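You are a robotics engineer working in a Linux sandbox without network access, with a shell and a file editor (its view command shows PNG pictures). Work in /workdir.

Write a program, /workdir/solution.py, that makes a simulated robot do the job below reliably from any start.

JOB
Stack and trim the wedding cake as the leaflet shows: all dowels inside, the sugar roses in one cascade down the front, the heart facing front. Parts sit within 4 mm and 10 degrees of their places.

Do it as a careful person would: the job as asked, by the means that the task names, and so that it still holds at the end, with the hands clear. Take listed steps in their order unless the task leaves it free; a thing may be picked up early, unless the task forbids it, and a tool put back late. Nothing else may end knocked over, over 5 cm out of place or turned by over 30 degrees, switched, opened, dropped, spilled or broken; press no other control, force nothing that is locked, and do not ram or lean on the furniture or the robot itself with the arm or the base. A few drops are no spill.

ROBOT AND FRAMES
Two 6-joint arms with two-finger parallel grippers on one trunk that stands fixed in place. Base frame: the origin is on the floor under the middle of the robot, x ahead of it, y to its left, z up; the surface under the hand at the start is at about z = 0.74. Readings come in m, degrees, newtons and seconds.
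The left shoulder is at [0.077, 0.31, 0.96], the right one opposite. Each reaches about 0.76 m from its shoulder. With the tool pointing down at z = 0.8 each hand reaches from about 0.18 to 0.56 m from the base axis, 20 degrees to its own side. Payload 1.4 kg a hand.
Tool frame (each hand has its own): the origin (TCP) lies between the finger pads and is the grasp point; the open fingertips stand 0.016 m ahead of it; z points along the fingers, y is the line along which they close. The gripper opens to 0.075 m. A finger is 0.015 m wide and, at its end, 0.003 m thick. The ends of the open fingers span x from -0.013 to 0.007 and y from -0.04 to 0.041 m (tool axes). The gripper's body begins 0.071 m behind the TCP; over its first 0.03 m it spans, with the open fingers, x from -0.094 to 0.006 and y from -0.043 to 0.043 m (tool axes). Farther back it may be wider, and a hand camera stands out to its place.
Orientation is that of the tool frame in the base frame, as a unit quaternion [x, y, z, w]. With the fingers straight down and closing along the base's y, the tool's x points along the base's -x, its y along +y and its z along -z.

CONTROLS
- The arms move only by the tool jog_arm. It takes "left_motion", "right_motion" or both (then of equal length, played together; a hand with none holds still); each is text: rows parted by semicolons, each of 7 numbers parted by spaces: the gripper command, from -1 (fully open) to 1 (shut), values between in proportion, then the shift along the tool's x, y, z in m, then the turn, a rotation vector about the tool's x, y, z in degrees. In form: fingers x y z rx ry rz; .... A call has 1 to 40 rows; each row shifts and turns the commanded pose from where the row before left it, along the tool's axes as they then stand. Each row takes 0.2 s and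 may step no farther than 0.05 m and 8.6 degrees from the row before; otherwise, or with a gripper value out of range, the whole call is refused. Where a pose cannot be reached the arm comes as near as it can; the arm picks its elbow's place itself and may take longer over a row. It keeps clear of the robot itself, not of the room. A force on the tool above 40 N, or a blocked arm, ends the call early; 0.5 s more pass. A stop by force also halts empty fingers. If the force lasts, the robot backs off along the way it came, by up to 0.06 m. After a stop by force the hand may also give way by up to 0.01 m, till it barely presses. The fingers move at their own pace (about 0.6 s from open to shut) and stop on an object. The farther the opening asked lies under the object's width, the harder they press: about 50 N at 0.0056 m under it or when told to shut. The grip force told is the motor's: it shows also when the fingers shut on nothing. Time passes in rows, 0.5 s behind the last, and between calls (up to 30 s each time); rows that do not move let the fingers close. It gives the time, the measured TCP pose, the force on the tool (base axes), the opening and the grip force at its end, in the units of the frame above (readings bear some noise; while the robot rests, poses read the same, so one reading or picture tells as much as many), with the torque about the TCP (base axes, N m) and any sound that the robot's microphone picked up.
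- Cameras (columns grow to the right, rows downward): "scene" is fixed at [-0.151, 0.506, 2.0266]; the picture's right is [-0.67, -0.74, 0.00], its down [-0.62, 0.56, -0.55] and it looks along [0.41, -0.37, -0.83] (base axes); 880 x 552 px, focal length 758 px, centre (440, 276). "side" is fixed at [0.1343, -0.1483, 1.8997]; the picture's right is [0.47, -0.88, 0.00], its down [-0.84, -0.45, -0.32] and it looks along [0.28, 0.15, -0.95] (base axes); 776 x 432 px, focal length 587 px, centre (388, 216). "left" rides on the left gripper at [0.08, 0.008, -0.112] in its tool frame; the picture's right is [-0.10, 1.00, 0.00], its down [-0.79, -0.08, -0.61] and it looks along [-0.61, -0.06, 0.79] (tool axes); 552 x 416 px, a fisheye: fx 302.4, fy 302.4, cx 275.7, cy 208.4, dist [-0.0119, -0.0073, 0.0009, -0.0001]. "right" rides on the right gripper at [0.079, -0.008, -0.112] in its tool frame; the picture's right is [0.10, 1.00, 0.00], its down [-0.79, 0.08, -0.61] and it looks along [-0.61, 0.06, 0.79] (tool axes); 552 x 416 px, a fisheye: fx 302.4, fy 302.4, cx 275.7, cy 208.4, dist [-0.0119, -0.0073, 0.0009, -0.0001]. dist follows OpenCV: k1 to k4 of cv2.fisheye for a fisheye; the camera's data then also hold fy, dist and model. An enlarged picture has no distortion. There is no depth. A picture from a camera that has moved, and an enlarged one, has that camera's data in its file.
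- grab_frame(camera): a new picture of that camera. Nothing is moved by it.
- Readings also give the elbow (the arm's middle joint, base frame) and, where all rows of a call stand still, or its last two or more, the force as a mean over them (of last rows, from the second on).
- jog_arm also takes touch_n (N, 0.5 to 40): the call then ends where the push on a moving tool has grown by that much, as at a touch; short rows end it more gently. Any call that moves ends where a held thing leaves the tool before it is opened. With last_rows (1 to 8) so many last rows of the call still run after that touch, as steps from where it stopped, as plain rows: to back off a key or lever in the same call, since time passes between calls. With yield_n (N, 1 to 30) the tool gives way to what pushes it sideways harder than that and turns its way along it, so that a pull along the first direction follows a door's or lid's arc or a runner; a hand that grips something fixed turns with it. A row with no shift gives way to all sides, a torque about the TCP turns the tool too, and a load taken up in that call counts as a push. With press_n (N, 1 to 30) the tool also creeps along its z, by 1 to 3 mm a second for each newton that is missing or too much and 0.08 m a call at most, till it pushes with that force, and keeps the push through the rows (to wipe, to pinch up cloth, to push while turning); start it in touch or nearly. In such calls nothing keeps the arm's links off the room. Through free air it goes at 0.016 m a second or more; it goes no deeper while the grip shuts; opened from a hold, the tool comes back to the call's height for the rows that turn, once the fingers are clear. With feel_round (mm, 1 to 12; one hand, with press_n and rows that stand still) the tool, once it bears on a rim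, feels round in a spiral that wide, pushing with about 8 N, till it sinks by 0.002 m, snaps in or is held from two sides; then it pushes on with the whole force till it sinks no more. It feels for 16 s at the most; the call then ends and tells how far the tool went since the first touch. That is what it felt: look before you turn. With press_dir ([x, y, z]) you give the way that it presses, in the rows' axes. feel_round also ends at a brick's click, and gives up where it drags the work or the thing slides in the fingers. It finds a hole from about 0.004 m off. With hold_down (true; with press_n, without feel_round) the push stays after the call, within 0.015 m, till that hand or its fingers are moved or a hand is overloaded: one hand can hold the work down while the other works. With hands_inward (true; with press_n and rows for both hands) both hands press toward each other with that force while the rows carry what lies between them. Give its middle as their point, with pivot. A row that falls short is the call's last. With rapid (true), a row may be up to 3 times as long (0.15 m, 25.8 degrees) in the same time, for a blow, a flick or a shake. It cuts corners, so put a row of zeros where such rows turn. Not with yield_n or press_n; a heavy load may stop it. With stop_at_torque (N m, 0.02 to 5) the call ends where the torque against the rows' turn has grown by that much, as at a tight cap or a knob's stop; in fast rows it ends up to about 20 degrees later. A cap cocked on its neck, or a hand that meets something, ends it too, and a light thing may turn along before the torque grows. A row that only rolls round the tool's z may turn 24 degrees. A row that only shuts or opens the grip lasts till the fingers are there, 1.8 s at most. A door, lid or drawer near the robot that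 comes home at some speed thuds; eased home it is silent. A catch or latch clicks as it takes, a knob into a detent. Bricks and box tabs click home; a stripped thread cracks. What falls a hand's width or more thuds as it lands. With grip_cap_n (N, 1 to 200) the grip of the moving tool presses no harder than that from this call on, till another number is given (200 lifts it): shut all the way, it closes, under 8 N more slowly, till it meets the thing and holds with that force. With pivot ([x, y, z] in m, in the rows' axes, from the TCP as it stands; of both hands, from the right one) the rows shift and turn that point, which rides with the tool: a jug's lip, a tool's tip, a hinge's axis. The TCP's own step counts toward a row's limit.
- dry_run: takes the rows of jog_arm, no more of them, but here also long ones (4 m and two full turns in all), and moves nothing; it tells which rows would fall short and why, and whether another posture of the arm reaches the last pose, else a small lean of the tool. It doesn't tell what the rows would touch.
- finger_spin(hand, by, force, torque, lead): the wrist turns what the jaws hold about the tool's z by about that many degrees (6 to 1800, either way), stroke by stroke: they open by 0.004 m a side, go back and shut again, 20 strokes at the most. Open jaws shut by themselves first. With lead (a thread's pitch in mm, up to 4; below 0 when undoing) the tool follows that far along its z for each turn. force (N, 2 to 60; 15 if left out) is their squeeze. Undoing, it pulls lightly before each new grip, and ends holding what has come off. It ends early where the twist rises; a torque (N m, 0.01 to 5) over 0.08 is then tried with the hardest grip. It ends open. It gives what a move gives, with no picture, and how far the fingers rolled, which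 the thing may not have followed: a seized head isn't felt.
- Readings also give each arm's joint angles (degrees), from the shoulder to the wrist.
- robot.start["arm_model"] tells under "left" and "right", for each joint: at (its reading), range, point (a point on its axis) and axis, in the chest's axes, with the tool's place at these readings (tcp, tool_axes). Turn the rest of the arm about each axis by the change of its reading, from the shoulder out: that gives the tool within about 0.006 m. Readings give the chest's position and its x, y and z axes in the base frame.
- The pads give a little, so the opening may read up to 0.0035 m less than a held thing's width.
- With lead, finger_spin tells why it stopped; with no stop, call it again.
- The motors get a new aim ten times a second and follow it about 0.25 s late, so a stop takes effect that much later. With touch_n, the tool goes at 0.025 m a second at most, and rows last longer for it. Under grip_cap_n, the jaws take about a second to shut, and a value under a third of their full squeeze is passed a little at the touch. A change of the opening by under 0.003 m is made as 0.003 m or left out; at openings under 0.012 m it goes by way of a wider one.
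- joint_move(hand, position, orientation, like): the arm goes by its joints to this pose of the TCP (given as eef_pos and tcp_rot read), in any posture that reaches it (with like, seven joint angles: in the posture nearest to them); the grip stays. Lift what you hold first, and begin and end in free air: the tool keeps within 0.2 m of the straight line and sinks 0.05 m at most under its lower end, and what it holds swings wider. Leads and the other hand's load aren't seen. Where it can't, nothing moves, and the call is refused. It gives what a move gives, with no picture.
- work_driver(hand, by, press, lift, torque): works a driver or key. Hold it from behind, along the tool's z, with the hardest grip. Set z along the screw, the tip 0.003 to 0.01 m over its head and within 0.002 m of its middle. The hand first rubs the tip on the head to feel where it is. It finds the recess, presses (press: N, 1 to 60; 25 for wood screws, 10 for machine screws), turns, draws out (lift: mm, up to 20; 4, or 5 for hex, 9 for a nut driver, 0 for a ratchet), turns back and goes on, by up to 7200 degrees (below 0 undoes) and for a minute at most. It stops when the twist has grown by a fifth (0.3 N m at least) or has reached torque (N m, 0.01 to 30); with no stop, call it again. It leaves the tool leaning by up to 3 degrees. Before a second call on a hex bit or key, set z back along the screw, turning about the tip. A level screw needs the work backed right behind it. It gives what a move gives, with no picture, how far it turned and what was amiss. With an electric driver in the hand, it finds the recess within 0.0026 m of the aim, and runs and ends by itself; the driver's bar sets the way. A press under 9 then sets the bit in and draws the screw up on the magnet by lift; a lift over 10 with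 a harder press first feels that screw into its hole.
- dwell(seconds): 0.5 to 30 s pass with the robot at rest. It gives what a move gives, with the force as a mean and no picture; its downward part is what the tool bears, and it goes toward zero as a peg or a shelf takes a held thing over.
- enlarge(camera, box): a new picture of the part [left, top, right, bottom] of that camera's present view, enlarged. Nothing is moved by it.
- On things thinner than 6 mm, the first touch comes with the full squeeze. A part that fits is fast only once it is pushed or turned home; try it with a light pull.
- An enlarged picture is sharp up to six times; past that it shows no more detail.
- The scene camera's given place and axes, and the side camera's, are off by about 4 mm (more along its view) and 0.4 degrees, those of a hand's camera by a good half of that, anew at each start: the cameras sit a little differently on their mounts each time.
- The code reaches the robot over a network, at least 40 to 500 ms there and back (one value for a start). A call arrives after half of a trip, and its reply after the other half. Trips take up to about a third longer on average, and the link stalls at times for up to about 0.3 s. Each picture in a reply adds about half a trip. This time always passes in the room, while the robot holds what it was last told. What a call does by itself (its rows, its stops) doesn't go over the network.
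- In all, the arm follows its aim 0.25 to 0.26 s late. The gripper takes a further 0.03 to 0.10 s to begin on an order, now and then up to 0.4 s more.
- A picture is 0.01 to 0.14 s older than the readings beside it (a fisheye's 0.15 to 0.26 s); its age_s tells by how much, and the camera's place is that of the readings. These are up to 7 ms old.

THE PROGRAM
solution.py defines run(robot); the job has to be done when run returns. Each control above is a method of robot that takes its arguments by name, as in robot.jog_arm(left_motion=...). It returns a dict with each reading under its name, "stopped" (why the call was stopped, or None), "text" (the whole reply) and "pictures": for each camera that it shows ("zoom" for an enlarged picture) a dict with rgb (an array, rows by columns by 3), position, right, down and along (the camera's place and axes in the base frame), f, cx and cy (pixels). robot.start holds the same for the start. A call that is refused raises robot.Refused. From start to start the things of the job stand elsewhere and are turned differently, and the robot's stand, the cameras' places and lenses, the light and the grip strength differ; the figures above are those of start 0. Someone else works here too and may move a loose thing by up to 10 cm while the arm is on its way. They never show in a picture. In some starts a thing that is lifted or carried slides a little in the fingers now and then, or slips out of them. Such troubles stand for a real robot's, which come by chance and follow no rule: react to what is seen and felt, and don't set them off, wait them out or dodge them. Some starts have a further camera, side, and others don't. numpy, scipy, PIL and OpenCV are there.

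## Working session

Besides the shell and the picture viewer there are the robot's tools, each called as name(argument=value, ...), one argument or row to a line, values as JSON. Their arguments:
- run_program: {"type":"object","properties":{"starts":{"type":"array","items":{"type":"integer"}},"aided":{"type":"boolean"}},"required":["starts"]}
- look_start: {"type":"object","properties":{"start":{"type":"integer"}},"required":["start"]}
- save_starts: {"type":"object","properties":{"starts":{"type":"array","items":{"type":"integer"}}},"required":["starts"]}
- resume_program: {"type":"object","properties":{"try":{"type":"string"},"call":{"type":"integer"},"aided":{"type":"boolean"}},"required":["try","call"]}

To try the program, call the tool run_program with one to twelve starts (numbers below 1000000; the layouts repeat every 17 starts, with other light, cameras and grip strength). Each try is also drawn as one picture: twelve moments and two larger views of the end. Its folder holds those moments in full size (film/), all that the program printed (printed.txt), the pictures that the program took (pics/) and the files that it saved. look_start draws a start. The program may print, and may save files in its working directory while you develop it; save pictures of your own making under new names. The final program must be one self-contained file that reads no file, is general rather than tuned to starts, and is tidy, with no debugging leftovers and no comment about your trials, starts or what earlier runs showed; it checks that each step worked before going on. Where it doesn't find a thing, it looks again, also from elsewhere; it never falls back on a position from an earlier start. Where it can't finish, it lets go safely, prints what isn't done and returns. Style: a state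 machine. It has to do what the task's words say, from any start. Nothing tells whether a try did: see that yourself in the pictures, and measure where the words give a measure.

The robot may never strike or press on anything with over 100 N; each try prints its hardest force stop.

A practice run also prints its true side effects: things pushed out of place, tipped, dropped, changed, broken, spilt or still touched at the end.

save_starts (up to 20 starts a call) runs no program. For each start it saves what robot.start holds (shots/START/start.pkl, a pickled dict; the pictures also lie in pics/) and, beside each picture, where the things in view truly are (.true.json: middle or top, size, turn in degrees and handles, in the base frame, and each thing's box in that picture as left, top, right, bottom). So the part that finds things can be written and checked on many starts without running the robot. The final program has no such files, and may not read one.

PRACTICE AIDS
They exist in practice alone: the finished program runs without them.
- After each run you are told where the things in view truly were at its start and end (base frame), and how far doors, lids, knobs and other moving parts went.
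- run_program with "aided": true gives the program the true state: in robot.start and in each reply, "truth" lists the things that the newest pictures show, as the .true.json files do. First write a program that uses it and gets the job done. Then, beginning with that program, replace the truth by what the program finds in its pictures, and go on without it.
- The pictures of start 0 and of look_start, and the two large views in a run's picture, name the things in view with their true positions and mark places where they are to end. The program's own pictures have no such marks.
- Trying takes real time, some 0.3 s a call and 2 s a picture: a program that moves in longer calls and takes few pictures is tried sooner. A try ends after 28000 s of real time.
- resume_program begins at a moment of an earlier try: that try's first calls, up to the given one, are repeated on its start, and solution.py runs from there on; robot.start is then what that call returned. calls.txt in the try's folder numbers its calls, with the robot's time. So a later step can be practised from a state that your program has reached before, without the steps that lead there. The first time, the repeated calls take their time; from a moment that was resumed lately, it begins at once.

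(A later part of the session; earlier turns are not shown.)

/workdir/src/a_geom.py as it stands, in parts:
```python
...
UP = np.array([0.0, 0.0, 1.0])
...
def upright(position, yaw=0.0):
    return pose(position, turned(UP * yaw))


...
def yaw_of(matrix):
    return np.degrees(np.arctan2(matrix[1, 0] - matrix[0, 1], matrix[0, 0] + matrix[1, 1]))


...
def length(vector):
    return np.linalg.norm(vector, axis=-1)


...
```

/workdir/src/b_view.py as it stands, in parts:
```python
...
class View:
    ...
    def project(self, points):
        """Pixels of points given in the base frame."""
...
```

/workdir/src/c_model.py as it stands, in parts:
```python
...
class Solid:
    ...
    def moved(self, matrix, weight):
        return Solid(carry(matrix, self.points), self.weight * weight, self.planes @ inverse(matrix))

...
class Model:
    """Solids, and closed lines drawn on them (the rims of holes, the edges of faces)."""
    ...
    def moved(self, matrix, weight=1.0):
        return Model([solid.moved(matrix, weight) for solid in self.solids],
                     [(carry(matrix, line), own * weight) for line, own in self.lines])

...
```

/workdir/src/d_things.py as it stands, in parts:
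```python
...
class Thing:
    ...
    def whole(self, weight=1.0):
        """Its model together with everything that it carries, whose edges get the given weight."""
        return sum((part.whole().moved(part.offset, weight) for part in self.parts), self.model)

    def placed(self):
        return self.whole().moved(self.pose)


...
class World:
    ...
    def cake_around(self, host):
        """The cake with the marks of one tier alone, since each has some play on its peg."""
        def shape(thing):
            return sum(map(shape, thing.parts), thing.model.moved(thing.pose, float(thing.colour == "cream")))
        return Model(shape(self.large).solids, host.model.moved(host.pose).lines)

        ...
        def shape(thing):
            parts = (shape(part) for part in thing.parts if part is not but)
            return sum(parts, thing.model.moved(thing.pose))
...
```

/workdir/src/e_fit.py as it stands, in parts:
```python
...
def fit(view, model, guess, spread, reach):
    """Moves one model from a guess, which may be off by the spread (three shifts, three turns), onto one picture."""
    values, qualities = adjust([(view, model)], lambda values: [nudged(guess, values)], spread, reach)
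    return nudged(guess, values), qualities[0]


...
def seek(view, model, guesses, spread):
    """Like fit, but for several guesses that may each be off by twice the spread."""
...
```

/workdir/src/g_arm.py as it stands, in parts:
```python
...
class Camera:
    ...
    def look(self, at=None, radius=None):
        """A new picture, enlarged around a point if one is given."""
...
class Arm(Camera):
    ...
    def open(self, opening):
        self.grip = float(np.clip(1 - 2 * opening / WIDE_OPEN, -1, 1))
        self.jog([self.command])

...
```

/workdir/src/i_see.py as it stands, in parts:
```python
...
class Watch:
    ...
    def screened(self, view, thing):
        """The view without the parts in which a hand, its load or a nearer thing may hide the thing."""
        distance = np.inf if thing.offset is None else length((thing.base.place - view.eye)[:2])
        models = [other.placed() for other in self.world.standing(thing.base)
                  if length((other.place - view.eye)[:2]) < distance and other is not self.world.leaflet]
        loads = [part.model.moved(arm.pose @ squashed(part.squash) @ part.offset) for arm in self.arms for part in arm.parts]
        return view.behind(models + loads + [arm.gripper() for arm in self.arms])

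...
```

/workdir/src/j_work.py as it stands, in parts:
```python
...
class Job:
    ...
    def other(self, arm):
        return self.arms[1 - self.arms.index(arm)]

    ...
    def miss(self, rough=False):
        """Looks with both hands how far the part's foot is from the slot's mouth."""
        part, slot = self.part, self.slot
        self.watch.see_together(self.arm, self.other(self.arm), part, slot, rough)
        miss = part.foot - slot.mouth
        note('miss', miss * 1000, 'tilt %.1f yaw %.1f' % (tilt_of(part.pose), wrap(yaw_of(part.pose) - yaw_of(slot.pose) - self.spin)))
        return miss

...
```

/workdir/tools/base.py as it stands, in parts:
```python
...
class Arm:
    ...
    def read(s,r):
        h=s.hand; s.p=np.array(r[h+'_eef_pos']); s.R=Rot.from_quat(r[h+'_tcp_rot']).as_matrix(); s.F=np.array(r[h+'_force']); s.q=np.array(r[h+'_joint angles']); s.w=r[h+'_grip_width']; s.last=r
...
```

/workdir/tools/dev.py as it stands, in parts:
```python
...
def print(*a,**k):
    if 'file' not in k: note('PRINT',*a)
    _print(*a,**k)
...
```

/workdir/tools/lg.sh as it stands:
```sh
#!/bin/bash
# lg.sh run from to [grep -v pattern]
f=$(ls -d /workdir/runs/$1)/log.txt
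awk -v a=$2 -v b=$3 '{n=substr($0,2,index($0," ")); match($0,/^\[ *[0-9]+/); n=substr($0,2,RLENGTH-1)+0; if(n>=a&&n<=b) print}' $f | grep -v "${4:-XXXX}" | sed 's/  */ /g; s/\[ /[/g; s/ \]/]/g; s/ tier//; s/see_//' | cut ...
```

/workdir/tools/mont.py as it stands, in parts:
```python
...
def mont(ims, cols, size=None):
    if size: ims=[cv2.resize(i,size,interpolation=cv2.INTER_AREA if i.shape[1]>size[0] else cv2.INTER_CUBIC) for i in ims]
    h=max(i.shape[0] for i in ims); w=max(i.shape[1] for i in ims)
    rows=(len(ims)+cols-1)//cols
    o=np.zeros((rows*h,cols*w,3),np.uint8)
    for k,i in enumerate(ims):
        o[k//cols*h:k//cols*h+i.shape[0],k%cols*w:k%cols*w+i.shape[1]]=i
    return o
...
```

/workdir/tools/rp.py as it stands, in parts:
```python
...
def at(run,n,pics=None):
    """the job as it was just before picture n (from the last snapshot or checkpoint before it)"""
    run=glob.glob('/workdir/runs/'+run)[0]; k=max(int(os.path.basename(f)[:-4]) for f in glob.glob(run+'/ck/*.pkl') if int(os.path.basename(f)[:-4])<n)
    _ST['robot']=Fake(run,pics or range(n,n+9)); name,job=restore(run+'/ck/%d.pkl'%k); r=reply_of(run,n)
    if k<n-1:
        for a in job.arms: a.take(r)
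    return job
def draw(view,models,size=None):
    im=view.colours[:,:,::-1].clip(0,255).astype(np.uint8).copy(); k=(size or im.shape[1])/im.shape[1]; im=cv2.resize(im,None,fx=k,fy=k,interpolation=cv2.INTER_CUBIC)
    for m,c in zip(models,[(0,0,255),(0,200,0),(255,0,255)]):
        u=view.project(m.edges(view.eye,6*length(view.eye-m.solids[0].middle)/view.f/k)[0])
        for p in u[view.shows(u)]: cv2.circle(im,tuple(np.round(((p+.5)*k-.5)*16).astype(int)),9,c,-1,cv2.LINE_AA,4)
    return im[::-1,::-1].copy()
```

run_program(
  starts=[108,110,111,112,113,114],
)

```text
start 108: the program ran to its end; ended at 819 s after 645 calls; force stops 0; side effects: none; picture: runs/037_start108/film.png
truly, at the start (base frame, m): long dowel middle [0.549, 0.301, 0.786], turned -86.0 degrees; long dowel middle [0.552, 0.251, 0.786], turned -86.0 degrees; long dowel middle [0.556, 0.201, 0.786], turned -86.0 degrees; long dowel middle [0.559, 0.151, 0.786], turned -86.0 degrees; medium cake tier middle [0.324, 0.238, 0.786], turned -18.0 degrees; short dowel middle [0.501, 0.272, 0.777], turned -86.0 degrees; short dowel middle [0.504, 0.223, 0.777], turned -86.0 degrees; short dowel middle [0.507, 0.173, 0.777], turned -86.0 degrees; small cake tier middle [0.374, -0.364, 0.78], turned 82.0 degrees; blue sugar rose middle [0.532, -0.226, 0.775], turned -76.0 degrees; pink sugar rose middle [0.546, -0.285, 0.775], turned -76.0 degrees; blue sugar rose middle [0.56, -0.343, 0.775], turned -76.0 degrees; pink sugar rose middle [0.487, -0.268, 0.775], turned -76.0 degrees; blue sugar rose middle [0.501, -0.326, 0.775], turned -76.0 degrees; heart topper middle [0.251, -0.439, 0.78], turned 58.0 degrees; sugar flower block middle [0.52, -0.291, 0.754], turned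 -76.0 degrees
truly, at the end (base frame, m): long dowel middle [0.369, -0.016, 0.812], turned -141.0 degrees; long dowel middle [0.433, -0.082, 0.812], turned -130.0 degrees; long dowel middle [0.433, -0.016, 0.812], turned -111.0 degrees; long dowel middle [0.369, -0.082, 0.812], turned -137.0 degrees; medium cake tier middle [0.401, -0.049, 0.896], turned -91.0 degrees; short dowel middle [0.386, -0.024, 0.883], turned -140.0 degrees; short dowel middle [0.386, -0.073, 0.883], turned -165.0 degrees; short dowel middle [0.43, -0.049, 0.883], turned -106.0 degrees; small cake tier middle [0.401, -0.049, 0.952], turned 177.0 degrees; blue sugar rose middle [0.363, -0.093, 0.909], turned -31.0 degrees; pink sugar rose middle [0.344, -0.054, 0.909], turned -70.0 degrees; blue sugar rose middle [0.352, 0.024, 0.847], turned -111.0 degrees; pink sugar rose middle [0.322, -0.01, 0.847], turned -100.0 degrees; blue sugar rose middle [0.314, -0.056, 0.847], turned -71.0 degrees; heart topper middle [0.401, -0.049, 1.008], turned -92.0 degrees; sugar flower block middle [0.519, -0.291, 0.754], turned -76.0 degrees
In step 'carry': the large tier is not in sight.
In step 'carry': the large tier is not in sight.
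In step 'carry': the large tier is not in sight.
In step 'carry': the large tier is not in sight.
The cake is finished.

start 110: the program ran to its end; ended at 679 s after 515 calls; force stops 0; side effects: tier top broken; picture: runs/037_start110/film.png
truly, at the start (base frame, m): long dowel middle [0.595, 0.25, 0.786], turned -100.0 degrees; long dowel middle [0.586, 0.201, 0.786], turned -100.0 degrees; long dowel middle [0.577, 0.151, 0.786], turned -100.0 degrees; long dowel middle [0.569, 0.102, 0.786], turned -100.0 degrees; medium cake tier middle [0.339, 0.18, 0.786], turned -43.0 degrees; short dowel middle [0.542, 0.234, 0.777], turned -100.0 degrees; short dowel middle [0.533, 0.185, 0.777], turned -100.0 degrees; short dowel middle [0.524, 0.136, 0.777], turned -100.0 degrees; small cake tier middle [0.27, -0.43, 0.78], turned 175.0 degrees; blue sugar rose middle [0.482, -0.295, 0.775], turned -73.0 degrees; pink sugar rose middle [0.499, -0.353, 0.775], turned -73.0 degrees; blue sugar rose middle [0.516, -0.41, 0.775], turned -73.0 degrees; pink sugar rose middle [0.439, -0.339, 0.775], turned -73.0 degrees; blue sugar rose middle [0.456, -0.397, 0.775], turned -73.0 degrees; heart topper middle [0.567, -0.543, 0.78], turned 126.0 degrees; large cake tier middle [0.45, -0.1, 0.81], turned -90.0 degrees
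truly, at the end (base frame, m): medium cake tier middle [0.45, -0.1, 0.896], turned -89.0 degrees; short dowel middle [0.436, -0.076, 0.883], turned -150.0 degrees; short dowel middle [0.479, -0.1, 0.883], turned -103.0 degrees; small cake tier middle [0.27, -0.429, 0.78], turned 164.0 degrees; blue sugar rose middle [0.482, -0.295, 0.775], turned -73.0 degrees; pink sugar rose middle [0.499, -0.353, 0.775], turned -73.0 degrees; blue sugar rose middle [0.516, -0.41, 0.775], turned -73.0 degrees; pink sugar rose middle [0.439, -0.339, 0.775], turned -73.0 degrees; blue sugar rose middle [0.456, -0.397, 0.775], turned -73.0 degrees; heart topper middle [0.567, -0.543, 0.78], turned 126.0 degrees; sugar flower block middle [0.473, -0.36, 0.754], turned -73.0 degrees
In step 'grip': the fingers have missed the small tier.
In step 'approach': the small tier is not where it was.
In step 'survey': the left arm cannot reach so far.
In step 'survey': the left arm cannot reach so far.
In step 'survey': the left arm cannot reach so far.
In step 'survey': the left arm cannot reach so far.
In step 'survey': the left arm cannot reach so far.
Not done: small tier on the medium tier, blue rose on the large tier, pink rose on the large tier, blue rose on the large tier, pink rose on the medium tier, blue rose on the medium tier, heart on the small tier.

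start 111: the program ran to its end; ended at 918 s after 677 calls; force stops 0; side effects: none; picture: runs/037_start111/film.png
truly, at the start (base frame, m): long dowel middle [0.577, 0.265, 0.786], turned -96.0 degrees; long dowel middle [0.572, 0.215, 0.786], turned -96.0 degrees; long dowel middle [0.567, 0.165, 0.786], turned -96.0 degrees; long dowel middle [0.563, 0.116, 0.786], turned -96.0 degrees; medium cake tier middle [0.354, 0.316, 0.786], turned 144.0 degrees; short dowel middle [0.525, 0.245, 0.777], turned -96.0 degrees; short dowel middle [0.52, 0.195, 0.777], turned -96.0 degrees; short dowel middle [0.515, 0.145, 0.777], turned -96.0 degrees; small cake tier middle [0.613, -0.457, 0.78], turned -5.0 degrees; blue sugar rose middle [0.575, -0.24, 0.775], turned -95.0 degrees; pink sugar rose middle [0.569, -0.3, 0.775], turned -95.0 degrees; blue sugar rose middle [0.564, -0.36, 0.775], turned -95.0 degrees; pink sugar rose middle [0.518, -0.265, 0.775], turned -95.0 degrees; blue sugar rose middle [0.513, -0.325, 0.775], turned -95.0 degrees; heart topper middle [0.327, -0.346, 0.78], turned 7.0 degrees; sugar flower block middle [0.543, -0.298, 0.754], turned -95.0 degrees
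truly, at the end (base frame, m): long dowel middle [0.482, -0.018, 0.812], turned -131.0 degrees; long dowel middle [0.418, -0.083, 0.812], turned -141.0 degrees; long dowel middle [0.483, -0.082, 0.812], turned -131.0 degrees; long dowel middle [0.418, -0.017, 0.812], turned -120.0 degrees; medium cake tier middle [0.45, -0.051, 0.896], turned -90.0 degrees; short dowel middle [0.479, -0.051, 0.883], turned -120.0 degrees; short dowel middle [0.436, -0.025, 0.883], turned -138.0 degrees; short dowel middle [0.435, -0.076, 0.883], turned -86.0 degrees; small cake tier middle [0.45, -0.05, 0.952], turned 89.0 degrees; blue sugar rose middle [0.362, -0.057, 0.847], turned -100.0 degrees; pink sugar rose middle [0.393, -0.056, 0.909], turned -80.0 degrees; blue sugar rose middle [0.401, 0.023, 0.847], turned -130.0 degrees; pink sugar rose middle [0.371, -0.011, 0.847], turned -121.0 degrees; blue sugar rose middle [0.412, -0.095, 0.909], turned -29.0 degrees; heart topper middle [0.45, -0.051, 1.008], turned 90.0 degrees; sugar flower block middle [0.541, -0.297, 0.754], turned -95.0 degrees
In step 'grip': the right arm does not get there.
In step 'grip': the right arm does not get there.
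In step 'grip': the right arm does not get there.
The cake is finished.

start 112: the program ran to its end; ended at 1035 s after 637 calls; force stops 0; side effects: none; picture: runs/037_start112/film.png
truly, at the start (base frame, m): long dowel middle [0.529, 0.393, 0.786], turned -75.0 degrees; long dowel middle [0.542, 0.345, 0.786], turned -75.0 degrees; long dowel middle [0.554, 0.297, 0.786], turned -75.0 degrees; long dowel middle [0.567, 0.248, 0.786], turned -75.0 degrees; medium cake tier middle [0.291, 0.289, 0.786], turned 48.0 degrees; short dowel middle [0.487, 0.357, 0.777], turned -75.0 degrees; short dowel middle [0.5, 0.308, 0.777], turned -75.0 degrees; short dowel middle [0.512, 0.26, 0.777], turned -75.0 degrees; small cake tier middle [0.345, -0.392, 0.78], turned -111.0 degrees; blue sugar rose middle [0.54, -0.109, 0.775], turned -89.0 degrees; pink sugar rose middle [0.541, -0.169, 0.775], turned -89.0 degrees; blue sugar rose middle [0.542, -0.229, 0.775], turned -89.0 degrees; pink sugar rose middle [0.486, -0.14, 0.775], turned -89.0 degrees; blue sugar rose middle [0.487, -0.2, 0.775], turned -89.0 degrees; heart topper middle [0.375, -0.162, 0.78], turned 52.0 degrees; sugar flower block middle [0.514, -0.169, 0.754], turned -89.0 degrees
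truly, at the end (base frame, m): long dowel middle [0.432, 0.082, 0.812], turned -109.0 degrees; long dowel middle [0.367, 0.018, 0.812], turned -119.0 degrees; long dowel middle [0.367, 0.082, 0.812], turned -113.0 degrees; long dowel middle [0.433, 0.017, 0.812], turned -83.0 degrees; medium cake tier middle [0.4, 0.05, 0.896], turned -90.0 degrees; short dowel middle [0.385, 0.074, 0.883], turned -136.0 degrees; short dowel middle [0.386, 0.025, 0.883], turned -164.0 degrees; short dowel middle [0.429, 0.05, 0.883], turned -102.0 degrees; small cake tier middle [0.401, 0.05, 0.952], turned -90.0 degrees; blue sugar rose middle [0.363, 0.006, 0.909], turned -80.0 degrees; pink sugar rose middle [0.343, 0.044, 0.909], turned -99.0 degrees; blue sugar rose middle [0.313, 0.044, 0.847], turned -105.0 degrees; pink sugar rose middle [0.32, 0.089, 0.847], turned -103.0 degrees; blue sugar rose middle [0.351, 0.124, 0.847], turned -109.0 degrees; heart topper middle [0.401, 0.05, 1.008], turned 90.0 degrees; dowel block middle [0.522, 0.314, 0.754], turned -76.0 degrees
In step 'grip': the dowel rack is not in sight.
The cake is finished.

start 113: the program ran to its end; ended at 1107 s after 798 calls; force stops 0; side effects: none; picture: runs/037_start113/film.png
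truly, at the start (base frame, m): long dowel middle [0.543, 0.22, 0.786], turned -62.0 degrees; long dowel middle [0.566, 0.176, 0.786], turned -62.0 degrees; long dowel middle [0.59, 0.132, 0.786], turned -62.0 degrees; long dowel middle [0.613, 0.088, 0.786], turned -62.0 degrees; medium cake tier middle [0.353, 0.223, 0.786], turned 117.0 degrees; short dowel middle [0.511, 0.175, 0.777], turned -62.0 degrees; short dowel middle [0.534, 0.131, 0.777], turned -62.0 degrees; short dowel middle [0.558, 0.087, 0.777], turned -62.0 degrees; small cake tier middle [0.324, -0.382, 0.78], turned 177.0 degrees; blue sugar rose middle [0.607, -0.285, 0.775], turned -88.0 degrees; pink sugar rose middle [0.608, -0.345, 0.775], turned -88.0 degrees; blue sugar rose middle [0.61, -0.405, 0.775], turned -88.0 degrees; pink sugar rose middle [0.553, -0.316, 0.775], turned -88.0 degrees; blue sugar rose middle [0.555, -0.376, 0.775], turned -88.0 degrees; heart topper middle [0.472, -0.432, 0.78], turned -93.0 degrees; sugar flower block middle [0.581, -0.345, 0.754], turned -88.0 degrees
truly, at the end (base frame, m): long dowel middle [0.417, -0.133, 0.812], turned -97.0 degrees; long dowel middle [0.417, -0.067, 0.812], turned -115.0 degrees; long dowel middle [0.483, -0.133, 0.812], turned -90.0 degrees; medium cake tier middle [0.45, -0.1, 0.896], turned -90.0 degrees; short dowel middle [0.478, -0.1, 0.883], turned -74.0 degrees; short dowel middle [0.435, -0.075, 0.883], turned -103.0 degrees; short dowel middle [0.435, -0.126, 0.883], turned -17.0 degrees; small cake tier middle [0.45, -0.1, 0.952], turned -89.0 degrees; blue sugar rose middle [0.328, 0.114, 0.751], turned -148.0 degrees; pink sugar rose middle [0.393, -0.106, 0.909], turned -69.0 degrees; blue sugar rose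 middle [0.412, -0.144, 0.909], turned -10.0 degrees; pink sugar rose middle [0.371, -0.062, 0.847], turned -108.0 degrees; blue sugar rose middle [0.362, -0.106, 0.847], turned -79.0 degrees; heart topper middle [0.45, -0.099, 1.008], turned 92.0 degrees; sugar flower block middle [0.58, -0.345, 0.754], turned -89.0 degrees; large cake tier middle [0.45, -0.1, 0.81], turned -90.0 degrees
In step 'carry': the medium tier has slipped out of the fingers.
In step 'carry': the large tier is not in sight.
In step 'seat': the pink rose sticks.
In step 'enter': the pink rose does not go in.
The cake is finished.

start 114: the program ran to its end; ended at 857 s after 623 calls; force stops 0; side effects: none; picture: runs/037_start114/film.png
truly, at the start (base frame, m): long dowel middle [0.601, 0.268, 0.786], turned -90.0 degrees; long dowel middle [0.601, 0.218, 0.786], turned -90.0 degrees; long dowel middle [0.601, 0.168, 0.786], turned -90.0 degrees; long dowel middle [0.601, 0.118, 0.786], turned -90.0 degrees; medium cake tier middle [0.395, 0.119, 0.786], turned 97.0 degrees; short dowel middle [0.551, 0.243, 0.777], turned -90.0 degrees; short dowel middle [0.551, 0.193, 0.777], turned -90.0 degrees; short dowel middle [0.551, 0.143, 0.777], turned -90.0 degrees; small cake tier middle [0.316, -0.386, 0.78], turned -1.0 degrees; blue sugar rose middle [0.571, -0.317, 0.775], turned -77.0 degrees; pink sugar rose middle [0.584, -0.375, 0.775], turned -77.0 degrees; blue sugar rose middle [0.598, -0.433, 0.775], turned -77.0 degrees; pink sugar rose middle [0.525, -0.358, 0.775], turned -77.0 degrees; blue sugar rose middle [0.539, -0.417, 0.775], turned -77.0 degrees; heart topper middle [0.424, -0.276, 0.78], turned 161.0 degrees; large cake tier middle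 [0.45, -0.1, 0.81], turned -90.0 degrees
truly, at the end (base frame, m): long dowel middle [0.482, -0.067, 0.812], turned -131.0 degrees; long dowel middle [0.483, -0.132, 0.812], turned -137.0 degrees; long dowel middle [0.418, -0.132, 0.812], turned -130.0 degrees; long dowel middle [0.418, -0.067, 0.812], turned -120.0 degrees; medium cake tier middle [0.45, -0.101, 0.896], turned -89.0 degrees; short dowel middle [0.435, -0.076, 0.883], turned -138.0 degrees; short dowel middle [0.479, -0.101, 0.883], turned -108.0 degrees; short dowel middle [0.436, -0.126, 0.883], turned -73.0 degrees; small cake tier middle [0.451, -0.1, 0.952], turned 90.0 degrees; blue sugar rose middle [0.413, -0.145, 0.909], turned -27.0 degrees; pink sugar rose middle [0.393, -0.107, 0.909], turned -60.0 degrees; blue sugar rose middle [0.401, -0.028, 0.847], turned -100.0 degrees; pink sugar rose middle [0.37, -0.062, 0.847], turned -86.0 degrees; blue sugar rose middle [0.362, -0.106, 0.847], turned -60.0 degrees; heart topper middle [0.45, -0.1, 1.008], turned -91.0 degrees; sugar flower block middle [0.556, -0.381, 0.754], turned -76.0 degrees
The cake is finished.
```

```bash
cd /workdir; python tools/sm.py 037_start110 | cut -c1-170 | tail -5; n=$(grep "plan small" runs/037_start110/log.txt | head -1 | cut -c2-4); W=160 tools/lg.sh 037_start110 $n 520 | head -70
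```

```text
236 shd R [-0.1 -0.1 -7.2] t0.7 y0.1 n8 e1 q88/88/57/68 seek1 h0.18@2.8
281 shd R [0.4 -0.4 -6.9] t1.8 y-0.4 n11 e2 q90/91/59/61 seek4 h0.27@4.5
343 shd L [-0.1 0.8 -6.7] t0.8 y-0.3 n16 e2 q93/90/61/75 h0.62@0.9
415 smt R  n0 e0 q99/99/99/99 <426 stopped in row 1 (right hand): the held thing left the tool; the comma> <427 In step 'grip': the fingers have missed the small tier.>
430 smt R  n0 e0 q99/99/99/99 <432 In step 'approach': the small tier is not where it was.> <451 In step 'survey': the left arm cannot reach so far.> <467 In step 'survey
[415 577] go right 1 [270. -440. 1040.] [25. 15.] err [-0.1 1.8 -2.4] 0.4 w 75.0
[415 577] ===== choose
[415 577] plan small True right 0.5 [-16.2 28.] 90
[415 577] ===== approach
[416 582] go left 1 [270. 440. 1040.] [-25. 15.] err [-3.2 -0.3 -3.5] 0.7 w 30.0
[417 585] go right 1 [252.3 -451.3 865.] [-16.2 28.] err [1.8 0.5 0.8] 0.1 w 75.0
[418 585] locate right small q 0.70 [-8.7 -2.1 -4.8] [-1.6 1.2 -0.2] at [260.7 -435.4 796.] 28.5 corr [-6.5 0.2 -3.3] [-1.6 0.6 2.9]
[418 585] ===== grip
[420 591] go right 1 [260.7 -435.4 841.] [-16.5 28.] err [0.4 0.2 0.1] 0.5 w 35.0
[421 591] register right small q 0.75 [0.8 0.6 0.1] [-0.1 0.2 0.]
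[422 593] go right 1 [260.7 -435.4 823.] [-16.5 28.] err [-1. 0.7 -0.7] 0.2 w 35.0
[423 593] register right small q 0.71 [-0.2 0.1 0.1] [-0. 0.2 -0.]
[423 593] grasp miss [-2. 0.3 -5.9]
[424 595] go right 1 [260.7 -435.4 816.] [-16.5 28.] err [-0.2 -0.2 -1.] 0.2 w 35.0
[425 595] register right small q 0.71 [-0. -0.4 -0.1] [0. 0.1 -0.1]
[425 595] grasp miss [0.6 0.1 0.7]
[426 599] STOP stopped in row 1 (right hand): the held thing left the tool; the commanded pose is now the measured one
[426 599] close right w 9.7 0.9
[427 601] PRINT In step 'grip': the fingers have missed the small.
[427 601] ===== recover
[429 605] go right 1 [260.1 -434.9 873.9] [-16.7 27.6] err [2.2 -1.1 3.7] 0.6 w 34.0
[429 605] ===== survey
[430 610] go right 6 [270. -440. 1040.] [25. 15.] err [-0.6 0.1 -0.8] 0.3 w 34.0
[430 610] ===== choose
[430 610] plan small True right 1.5 [-16.5 28.] 90
[430 610] ===== approach
[431 613] go right 1 [246.5 -449.6 865.] [-16.5 28.] err [-1.1 -0.4 -1.4] 0.7 w 34.0
[432 613] search right small None q 0.34
[432 613] locate TROUBLE the small is not where it was q 0.34 [-5.4 2. 9.2] [-0.6 0.1 0.2]
[432 613] PRINT In step 'approach': the small is not where it was.
[432 613] ===== recover
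[434 618] go right 1 [245.3 -450. 923.5] [-16.1 27.5] err [0.3 -0.3 1.9] 0.7 w 34.0
[434 618] ===== survey
[435 622] go right 6 [270. -440. 1040.] [25. 15.] err [0.3 0.3 1.4] 0.2 w 34.0
[439 622] search scene small None q 0.04
[443 622] search side small None q 0.10
[447 622] search left small None q 0.29
[451 622] search right small None q 0.24
[451 622] PRINT In step 'survey': the left arm cannot reach so far.
[451 622] ===== recover
[451 622] ===== survey
[455 622] search scene small None q 0.03
[459 622] search side small None q 0.09
[463 622] search left small None q 0.30
[467 622] search right small None q 0.35
[467 622] PRINT In step 'survey': the left arm cannot reach so far.
[467 622] ===== recover
[467 622] ===== survey
[471 622] search scene small None q 0.05
[475 622] search side small None q 0.09
[479 622] search left small None q 0.28
[483 622] search right small None q 0.33
[483 622] PRINT In step 'survey': the left arm cannot reach so far.
[483 622] ===== recover
[483 622] ===== survey
[487 622] search scene small None q 0.05
[491 622] search side small None q 0.07
[495 622] search left small None q 0.02
[499 622] search right small None q 0.30
[499 622] PRINT In step 'survey': the left arm cannot reach so far.
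[499 622] ===== recover
[499 622] ===== survey
[503 622] search scene small None q 0.06
[507 622] search side small None q 0.09
[511 622] search left small None q 0.40
[515 622] search right small None q 0.29
[515 622] PRINT In step 'survey': the left arm cannot reach so far.
[515 622] ===== give_up
[515 622] ===== finish
[515 622] PRINT Not done: small on the medium tier, blue rose on the large tier, pink rose on the large tier, blue rose on the large tier, pink rose on the medi
```

```bash
cd /workdir; grep "search.*small" runs/037_start110/log.txt | head -3; cat > /tmp/t1.py <<'E'
exec(open('/workdir/tools/rp.py').read())
ims=[]
for run,n,ai in [('037_start110',418,1),('037_start110',421,1),('037_start110',425,1)]:
    job=at(run,n); arm=job.arms[ai]; W=job.world; th=W.small
    v=job.watch.screened(arm.look(),th)
    T,q=seek(v,th.whole(),[th.pose],(0.015,)*3+(3,)*3)
    peg=Model(th.model.solids[2:],th.model.lines)+Model(th.model.solids[:2]).moved(np.eye(4),0)
    R=[fit(v,peg,T@upright((0,0,0),a),(0.001,)*3+(.3,.3,5),0.002) for a in range(-45,45,10)]
    print(n,'%.2f'%q,' '.join('%.0f:%.2f'%(yaw_of(t),q) for t,q in R))
    R2=[fit(v,th.model,T@upright((0,0,0),a),(0.004,)*3+(1,1,8),0.003) for a in range(-45,45,10)]
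    print(n,'%.2f'%q,' '.join('%.0f:%.2f'%(yaw_of(t),q) for t,q in R2))
    for X in (T,max(R,key=lambda r:r[1])[0]):
        im=draw(v,[th.model.moved(X)],1656); c=(np.array([1656,1248])-v.project(X[:3,3])*3).astype(int); ims.append(im[max(0,c[1]-300):c[1]+200,c[0]-300:c[0]+300])
cv2.imwrite('/workdir/my/m1.png',mont(ims[0::2]+ims[1::2],3))
E
python /tmp/t1.py
```

```text
[  5     0] search scene small tier (array([ 266.4, -437.2,  796. ]), 29) q 0.95
[432   613] search right small tier None q 0.34
[439   622] search scene small tier None q 0.04
418 0.70 -10:0.94 -6:0.94 -0:0.89 9:0.35 23:0.15 33:0.08 44:0.12 54:0.13 66:0.17
418 0.70 -9:0.96 -6:0.97 -3:0.95 4:0.82 22:0.70 34:0.67 42:0.69 52:0.71 67:0.72
421 0.75 -13:0.71 -6:0.74 -3:0.76 11:0.46 22:0.37 34:0.33 44:0.34 55:0.33 64:0.29
421 0.75 -7:0.94 -5:0.90 -4:0.91 11:0.75 22:0.74 34:0.76 44:0.74 54:0.76 66:0.79
425 0.71 -16:0.69 -6:0.74 -3:0.77 13:0.51 22:0.57 33:0.42 45:0.55 52:0.49 63:0.35
425 0.71 -8:0.85 -5:0.88 -3:0.89 9:0.73 21:0.69 33:0.71 42:0.71 53:0.76 63:0.76
```

View /workdir/my/m1.png

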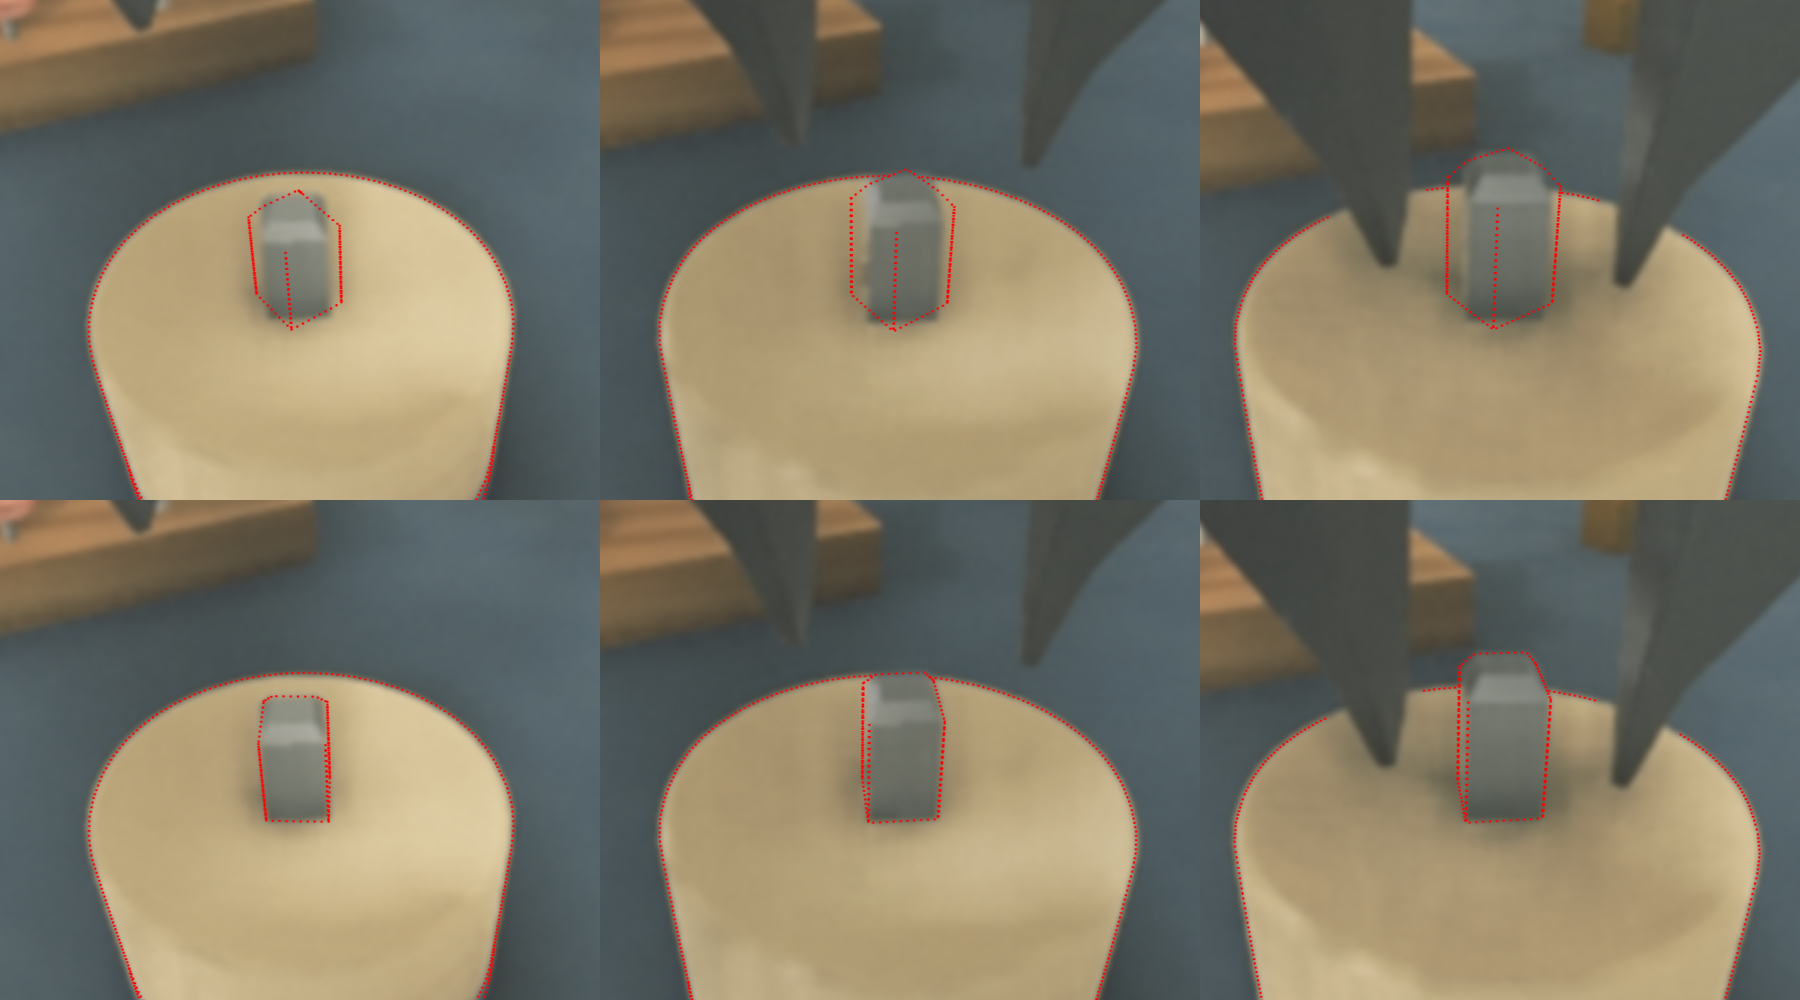

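```bash
cd /workdir; python tools/sm.py 037_start113 | cut -c1-210 | tail -14; grep -n "UNSEEN\|SOUND\|STOP" runs/037_start11[1234]/log.txt runs/037_start108/log.txt | cut -c1-200
```

```text
133 lod L [-0.5 0.8 -9.3] t1.0 y-1.3 n7 e1 q94/98/77/77 h0.54@0.9
175 met* L  n0 e0 q99/99/99/99 
200 met R  n0 e0 q99/99/99/99 <222 stopped in row 6 (right hand): the held thing left the tool; the comma> <222 In step 'carry': the medium tier has slipped out of the fingers.>
230 met R [0.7 -0.4 -1.9] t1.9 y0.5 n5 e1 q87/91/61/87 h0.97@-0.0
275 shd L [0.1 -0.6 -5.8] t2.5 y0.3 n7 e1 q96/95/73/61 seek3 h0.17@14.8
318 shd R [-0.5 -0.9 -10.1] t0.8 y0.1 n4 e1 q95/97/63/69 seek1 h0.32@11.5
352 shd L [-0.8 0. -8.6] t0.4 y0.7 n4 e1 q95/93/50/85 h0.62@0.9
394 smt R [0.2 0. -1.6] t0.4 y0.7 n4 e1 q86/92/89/91 h0.93@0.1
439 blr R [-1. -0.1 -3.6] t1.7 y1.1 n4 e1 q75/80/46/74 <456 In step 'carry': the large tier is not in sight.> seek1 h0.10@23.4 h0.17@-1.7
481 pir R [-0.4 -0. -10.3] t1.5 y1.1 n39 e10 q75/74/44/47 <542 In step 'seat': the pink rose sticks.> <612 In step 'enter': the pink rose does not go in.> seek23 h0.37@-0.1
636 blr R [-0.9 -0.4 -9.1] t1.0 y0.5 n7 e1 q91/90/77/73 h0.46@-0.4
680 pir R [-0.3 -0.9 -6.9] t2.0 y0.2 n7 e1 q74/82/77/80 h0.56@-0.0
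722 blr R [0.8 -0.1 -8.8] t0.4 y0.5 n5 e1 q71/83/73/78 h0.52@0.5
760 heT R [0.4 0. -9. ] t1.8 y-0.5 n5 e1 q73/88/79/63 seek1 h0.76@0.2 <798 The cake is finished.>
runs/037_start113/log.txt:251:[222   309] STOP stopped in row 6 (right hand): the held thing left the tool; the commanded pose is now the measured one
runs/037_start113/log.txt:560:[480   692] UNSEEN
```

```bash
cd /workdir; W=170 tools/lg.sh 037_start113 439 560 "register\|grasp miss\|SEEK\|=====" | head -100
```

```text
[439 632] go left 1 [270. 440. 1040.] [-25. 15.] err [3.2 0.1 2.5] 1.0 w 74.4
[439 632] plan blue rose True right 3.2 [1.7 40.] -40
[440 639] go right 6 [575.7 -283.7 839.] [1.7 40.] err [1.3 -0.9 -2.2] 0.3 w 34.3
[441 639] locate right flower block q 0.90 [2.5 -2.8 0.] [0.3 -0.5 -0.3] at [578.2 -347.8 768.] 1.4 corr [-3.9 -4.3 -4.5] [-2.4 1.8 -1.6]
[443 643] go right 1 [597.7 -287.3 822.] [1.4 40.] err [-3.6 0.4 -1.8] 0.8 w 44.4
[445 645] go right 1 [597.7 -287.3 804.] [1.4 40.] err [0.3 -0.6 -0.6] 0.4 w 44.4
[447 646] go right 1 [597.7 -287.3 797.] [1.4 40.] err [-0.3 -0.5 -0.6] 0.4 w 44.4
[449 649] close right w 29.8 6.5
[450 651] go right 1 [598.4 -287.2 826.3] [1.5 40.1] err [1.4 0.6 -1.7] 0.2 w 29.8 F [1.5 -1. -2.5]
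[451 657] go right 6 [354.4 -23.6 919.3] [-39.8 40.1] err [0.1 2.8 -1.3] 0.7 w 29.8
[452 657] locate right large q 0.82 [6.9 7.6 3.7] [2.7 -3.2 -2.1] at [447.7 -99.9 850.] 0.1 corr [-9.8 -13.7 -6.] [-0.5 2.5 -5.7]
[453 658] post [4. 4.2 4.3 4.6] [-90. 45.]
[455 662] go left 1 [390. 196.1 978.7] [-90. 45.] err [-1.1 0.1 0.3] 0.5 w 74.4
[456 662] locate TROUBLE the large is not in sight q 0.55 [16.5 -10. 23.3] [1.8 -2. -0.2]
[456 662] PRINT In step 'carry': the large is not in sight.
[457 665] go right 1 [348.6 -29. 921.5] [-37.5 39.2] err [-0.5 -0.3 -1.] 0.3 w 29.8 F [0.1 0. -2.6]
[458 669] go left 1 [270. 440. 1040.] [-25. 15.] err [0.1 -1. -0.1] 0.3 w 74.4
[459 671] go right 1 [354.4 -23.6 919.3] [-39.8 40.1] err [-0.5 -0.4 -0.4] 0.1 w 29.8
[460 671] locate right large q 0.83 [0.4 -0.5 1.5] [0. -0.1 -0.1] at [447.7 -99.9 850.] 0.1 corr [-10.1 -13.4 -7.2] [-0.5 2.6 -5.8]
[461 672] post [4.4 4.9 5.1 5.7] [-90. 45.]
[463 676] go left 1 [390. 196.1 978.7] [-90. 45.] err [-1. 1.9 1.2] 0.3 w 74.4
[464 676] locate left large q 0.84 [16.4 -7.5 20.1] [-2.7 -2.7 1.8] at [447.7 -99.9 850.] 0.1 corr [-5.8 3.8 -4.5] [0.4 2.7 -1.9]
[466 676] together q [78 90 71 74] sq 1.000 off [-11. -0.1 47.2] lean 38.9 H [0. -0.1 0.1]
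[466 676] miss [-35.4 -3.6 20.8] tilt 1.4 yaw 0.2
[467 680] go right 1 [389.9 -20.1 909.2] [-39.9 38.9] err [-0.1 -0.1 0.2] 0.2 w 29.8
[469 680] together q [80 92 59 77] sq 1.000 off [-12.3 -0.3 47.3] lean 38.9 H [0.1 0. 0.2]
[469 680] miss [0.9 2.1 12.4] tilt 0.0 yaw 0.2
[470 682] go right 1 [388.8 -19.4 901.3] [-39.8 38.9] err [0.8 1.4 0.5] 0.2 w 29.8
[472 682] together q [79 94 54 80] sq 1.000 off [-12.4 -0.4 47.4] lean 39.3 H [-0.1 0.1 0.1]
[472 682] miss [0.2 0.6 3.8] tilt 0.4 yaw 0.5
[473 685] go right 1 [388.9 -19.4 889.4] [-39.5 39.] err [0.9 -0.8 1.4] 0.3 w 29.8 F [0.1 1.6 1.7]
[475 685] together q [75 80 46 89] sq 1.000 off [-12.2 -0.5 46.4] lean 40.9 H [0. -0. 0.5]
[475 685] miss [-1. -0.1 -3.6] tilt 1.7 yaw 1.1
[476 688] go right 1 [389.8 -20.3 878.8] [-39. 39.3] err [2.6 -1.9 7.9] 1.2 w 29.8 F [1.3 2.3 4.6]
[478 692] go right 1 [346.7 14. 898.3] [-38.7 40.7] err [0.6 -1.4 -1.] 0.4 w 37.7
[479 692] heights [0.8 0.5 0.2 0.4 0.3 0.7 1. 1.] best 0.10 at 23.4 yaw -0.0
[480 692] heights [1.7 0.5 0.8 0.3 0.3 0.3 0.2 0.3] best 0.17 at -1.7 yaw 0.0
[480 692] UNSEEN
[481 697] go left 1 [270. 440. 1040.] [-25. 15.] err [0.3 0.7 0.4] 0.4 w 74.4
[481 697] plan pink rose True right 1.4 [1.4 44.] -20
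[482 703] go right 6 [504.4 -318.6 839.] [1.4 44.] err [1.3 0.4 0.8] 0.3 w 37.7
[483 703] search right flower block (array([572.2, -350.4, 768.]), 4) q 0.85
[483 703] locate right flower block q 0.85 [-3. 5.9 0.7] [-4.4 0.4 -5.7] at [572.2 -350.4 768.] 4.3 corr [-11.6 -9.3 -3.7] [-4.2 2.1 -3.4]
[485 708] go right 1 [537.1 -323. 822.] [4.3 44.] err [2.3 -0.1 0.7] 0.2 w 43.7
[487 709] go right 1 [537.1 -323. 804.] [4.3 44.] err [-3. -0.8 -1.1] 0.3 w 43.7
[489 711] go right 1 [537.1 -323. 797.] [4.3 44.] err [-2.5 -0.5 -2.4] 0.5 w 43.7
[491 713] go right 1 [537.1 -323. 797.] [4.3 44.] err [1.2 -0.4 2.4] 0.3 w 43.7
[493 715] close right w 29.5 10.0
[494 717] go right 1 [538.2 -323.8 828.9] [4.5 44.2] err [0.9 -0. 0.6] 0.4 w 29.5 F [0.3 -0.1 -1.7]
[495 723] go right 6 [323.9 -59.7 921.9] [-19.8 44.2] err [0.4 1.2 -0.2] 0.3 w 29.5
[496 723] locate right large q 0.82 [-1.3 10.4 4.8] [2.8 -2.4 -0.2] at [447.7 -99.9 850.] 0.1 corr [-7.1 -15.6 -7.] [-2. 2.8 -6.1]
[497 724] post [0.7 1.1 1.2 1.4] [-100. 45.]
[499 729] go left 1 [388.6 100.7 953.2] [-100. 45.] err [1.8 -0.8 0.3] 0.4 w 74.4
[500 729] locate left large q 0.91 [-4.6 -1.9 1.8] [-0.3 0.4 0.1] at [447.7 -99.9 850.] 0.1 corr [-5.7 3.6 -5.4] [-0.2 2.9 -2.2]
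[502 729] together q [83 95 78 63] sq 1.000 off [-5.1 -0.2 46.6] lean 44.5 H [-0.1 0.1 0.1]
[502 729] miss [-37.7 -8. 23.1] tilt 3.3 yaw 0.3
[503 732] go right 1 [363.7 -59.9 908.6] [-19.9 44.5] err [-0.5 -0.1 -1.2] 0.7 w 29.5
[505 732] together q [88 92 64 68] sq 1.000 off [-6.4 -0.4 48.] lean 43.4 H [0.4 0. 0.2]
[505 732] miss [1.2 3.1 9.1] tilt 0.8 yaw 0.4
[506 735] go right 1 [361.9 -59.3 901.9] [-19.5 44.2] err [0.3 -0.7 1.7] 0.3 w 29.5
[508 735] together q [83 87 67 75] sq 1.000 off [-6.5 -0.3 48.1] lean 44.1 H [0. -0.1 0.]
[508 735] miss [0.3 -0.4 5.] tilt 0.4 yaw 0.7
[509 738] go right 1 [362. -59.6 890.] [-19.4 44.4] err [1.4 0.5 5.8] 0.7 w 29.5 F [0. -0.6 5.]
[511 738] together q [84 90 64 83] sq 1.000 off [-6.6 -0.2 48.1] lean 44.7 H [0. -0.1 0.1]
[511 738] miss [2. 0.3 -1.5] tilt 1.1 yaw 0.5
[512 740] go right 1 [361.9 -60.2 906.1] [-19.7 44.7] err [0.2 -1. -2.9] 0.1 w 29.5 F [0.8 -0.6 -2.8]
[514 740] together q [85 88 62 82] sq 1.000 off [-6.6 -0.1 48.1] lean 44.6 H [0.1 0.2 -0.3]
[514 740] miss [0. -1.1 4.2] tilt 1.1 yaw 0.4
[515 742] go right 1 [362. -60.2 902.1] [-19.9 44.7] err [-0.1 -0.8 -0.3] 0.0 w 29.5
[517 742] together q [84 84 63 80] sq 1.000 off [-6.6 -0.1 48.2] lean 44.6 H [0. -0. 0.]
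[517 742] miss [0.1 -0.8 4.4] tilt 1.1 yaw 0.5
[518 745] go right 1 [361.9 -60.2 890.2] [-19.9 44.7] err [1.3 0.5 5.7] 0.8 w 29.5 F [0.4 0.7 2.2]
[520 745] together q [89 83 62 84] sq 1.000 off [-7.3 -0.1 48.4] lean 45.4 H [-0. -0.3 0.9]
[520 745] miss [1.2 0.1 -2.6] tilt 2.1 yaw 1.4
[521 748] go right 1 [361.7 -59. 906.4] [-20.5 45.4] err [0.7 -0.4 -1.1] 0.5 w 29.5 F [-1.3 -4.3 -1.1]
[523 748] together q [83 90 63 79] sq 1.000 off [-7. -0.1 48.1] lean 45.3 H [-0.1 0.3 -0.9]
[523 748] miss [1.1 0.5 7.1] tilt 0.1 yaw -1.0
[524 750] go right 1 [362. -59.1 902.1] [-21.7 45.3] err [0.4 0.6 0.2] 0.2 w 29.5
[526 750] together q [85 89 63 80] sq 1.000 off [-7. -0.1 48.2] lean 45.3 H [-0. 0. 0.]
[526 750] miss [0.7 0.7 4.3] tilt 0.2 yaw -0.9
[527 752] go right 1 [362. -59.1 902.2] [-21.7 45.3] err [0.3 0.4 -1.2] 0.2 w 29.5
[529 752] together q [81 82 61 81] sq 1.000 off [-6.7 -0. 48.1] lean 45.4 H [0.1 -0. -0.]
[529 752] miss [-0.1 0.6 2.2] tilt 0.4 yaw -0.8
[530 754] go right 1 [362.2 -59.4 890.1] [-21.8 45.2] err [1.1 0.3 4.8] 0.5 w 29.5 F [0.2 0.7 3.4]
[532 754] together q [87 88 59 83] sq 1.000 off [-7.4 0.1 48.3] lean 47.0 H [0.1 -0.4 0.9]
[532 754] miss [0.5 -0.3 -2.8] tilt 1.2 yaw 0.1
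[533 757] go right 1 [362.1 -59.8 906.4] [-20.9 46.1] err [0.3 0.1 -0.4] 0.5 w 29.5 F [1. -0.1 -2.4]
[535 757] together q [84 88 61 81] sq 1.000 off [-7.3 0.1 47.9] lean 46.9 H [-0.2 0.5 -1.]
[535 757] miss [0.3 0.7 7.] tilt 1.4 yaw -1.0
[536 759] go right 1 [362.5 -59.7 902.] [-22.2 45.7] err [-0.8 -0.2 1.2] 0.2 w 29.5
[538 759] together q [85 81 61 78] sq 1.000 off [-7.2 0.1 47.9] lean 47.0 H [0.1 -0. -0.]
[538 759] miss [-0.5 0.1 5.8] tilt 1.5 yaw -1.0
[539 762] go right 1 [362.7 -59.8 890.1] [-22.4 45.7] err [2.1 1. 4.] 0.8 w 29.5 F [0.3 0.6 2.2]
[541 762] together q [75 74 59 83] sq 1.000 off [-7.4 0.2 47.8] lean 48.5 H [0.2 -0.4 0.5]
[541 762] miss [2.1 1.9 -3.6] tilt 2.5 yaw -0.5
[542 764] go right 1 [361.7 -58.7 879.8] [-21.5 48.5] err [4.5 1.8 10.4] 2.6 w 29.5 F [-0.1 -1.7 3.7]
[542 764] PRINT In step 'seat': the pink rose sticks.
[543 766] go right 1 [366.1 -56.9 917.5] [-22. 50.5] err [0.2 -0.2 -0.6] 0.3 w 29.5 F [0.1 0.5 -2.7]
[544 771] go left 1 [270. 440. 1040.] [-25. 15.] err [-1.6 -2.4 -0.7] 0.3 w 74.4
[545 773] go right 1 [321.7 -58.7 922.8] [-21.5 48.5] err [2.1 1.2 -1.7] 0.9 w 29.5
```

```bash
cd /workdir; cat > tools/tip.py <<'E'
"""tip.py run n n ... : close crops around the slot's mouth in the holder's and the watcher's picture (n = watcher's call), raw and with overlay"""
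exec(open('/workdir/tools/rp.py').read())
ims=[]; run=sys.argv[1]
for n in map(int,sys.argv[2:]):
    job=at(run,n-1); W=job.world; h=job.arm; w=job.other(h)
    try: m=job.miss()
    except Trouble as e: print(e); m=np.zeros(3)
    print(n,m*1000,_ST['both'][0]*100); _ST['robot'].ns=[n-1,n]; col=[]
    for a in (h,w):
        v=a.look(job.slot.mouth,.05) if not (a is h and job.part.weight) else a.look(); px=v.f/length(v.eye-job.slot.mouth); R=float(os.environ.get('R',0.013)); k=150/(R*px); S=int(v.size[0]*k)
        for models in ([],[W.cake_around(job.slot.host),job.part.placed()]):
            im=draw(v,models,S); c=np.array(im.shape[1::-1])-(v.project(job.slot.mouth+.003*UP)+.5)*S/v.size[0]; x,y=c.astype(int)+200; im=cv2.copyMakeBorder(im,200,200,200,200,0); col.append(im[y-120:y+120,x-150:x+150].copy())
    cv2.putText(col[0],str(n),(4,14),0,0.5,(0,0,255),1); ims.append(np.vstack(col))
cv2.imwrite('/workdir/my/m1.png',np.hstack(ims))
E
python tools/tip.py 037_start113 472 475 508 511 520 532
```

```text
472 [0.2 0.6 3.8] [80.  94.3 55.  80.8]
475 [-1.  -0.1 -3.6] [75.2 80.9 47.  89.2]
508 [ 0.3 -0.4  5. ] [83.6 87.6 67.2 75.6]
511 [ 2.   0.3 -1.5] [84.1 90.1 65.  83.5]
520 [ 1.2  0.1 -2.6] [89.7 83.3 62.2 84.5]
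532 [ 0.5 -0.3 -2.8] [87.4 88.9 59.1 83.2]
```

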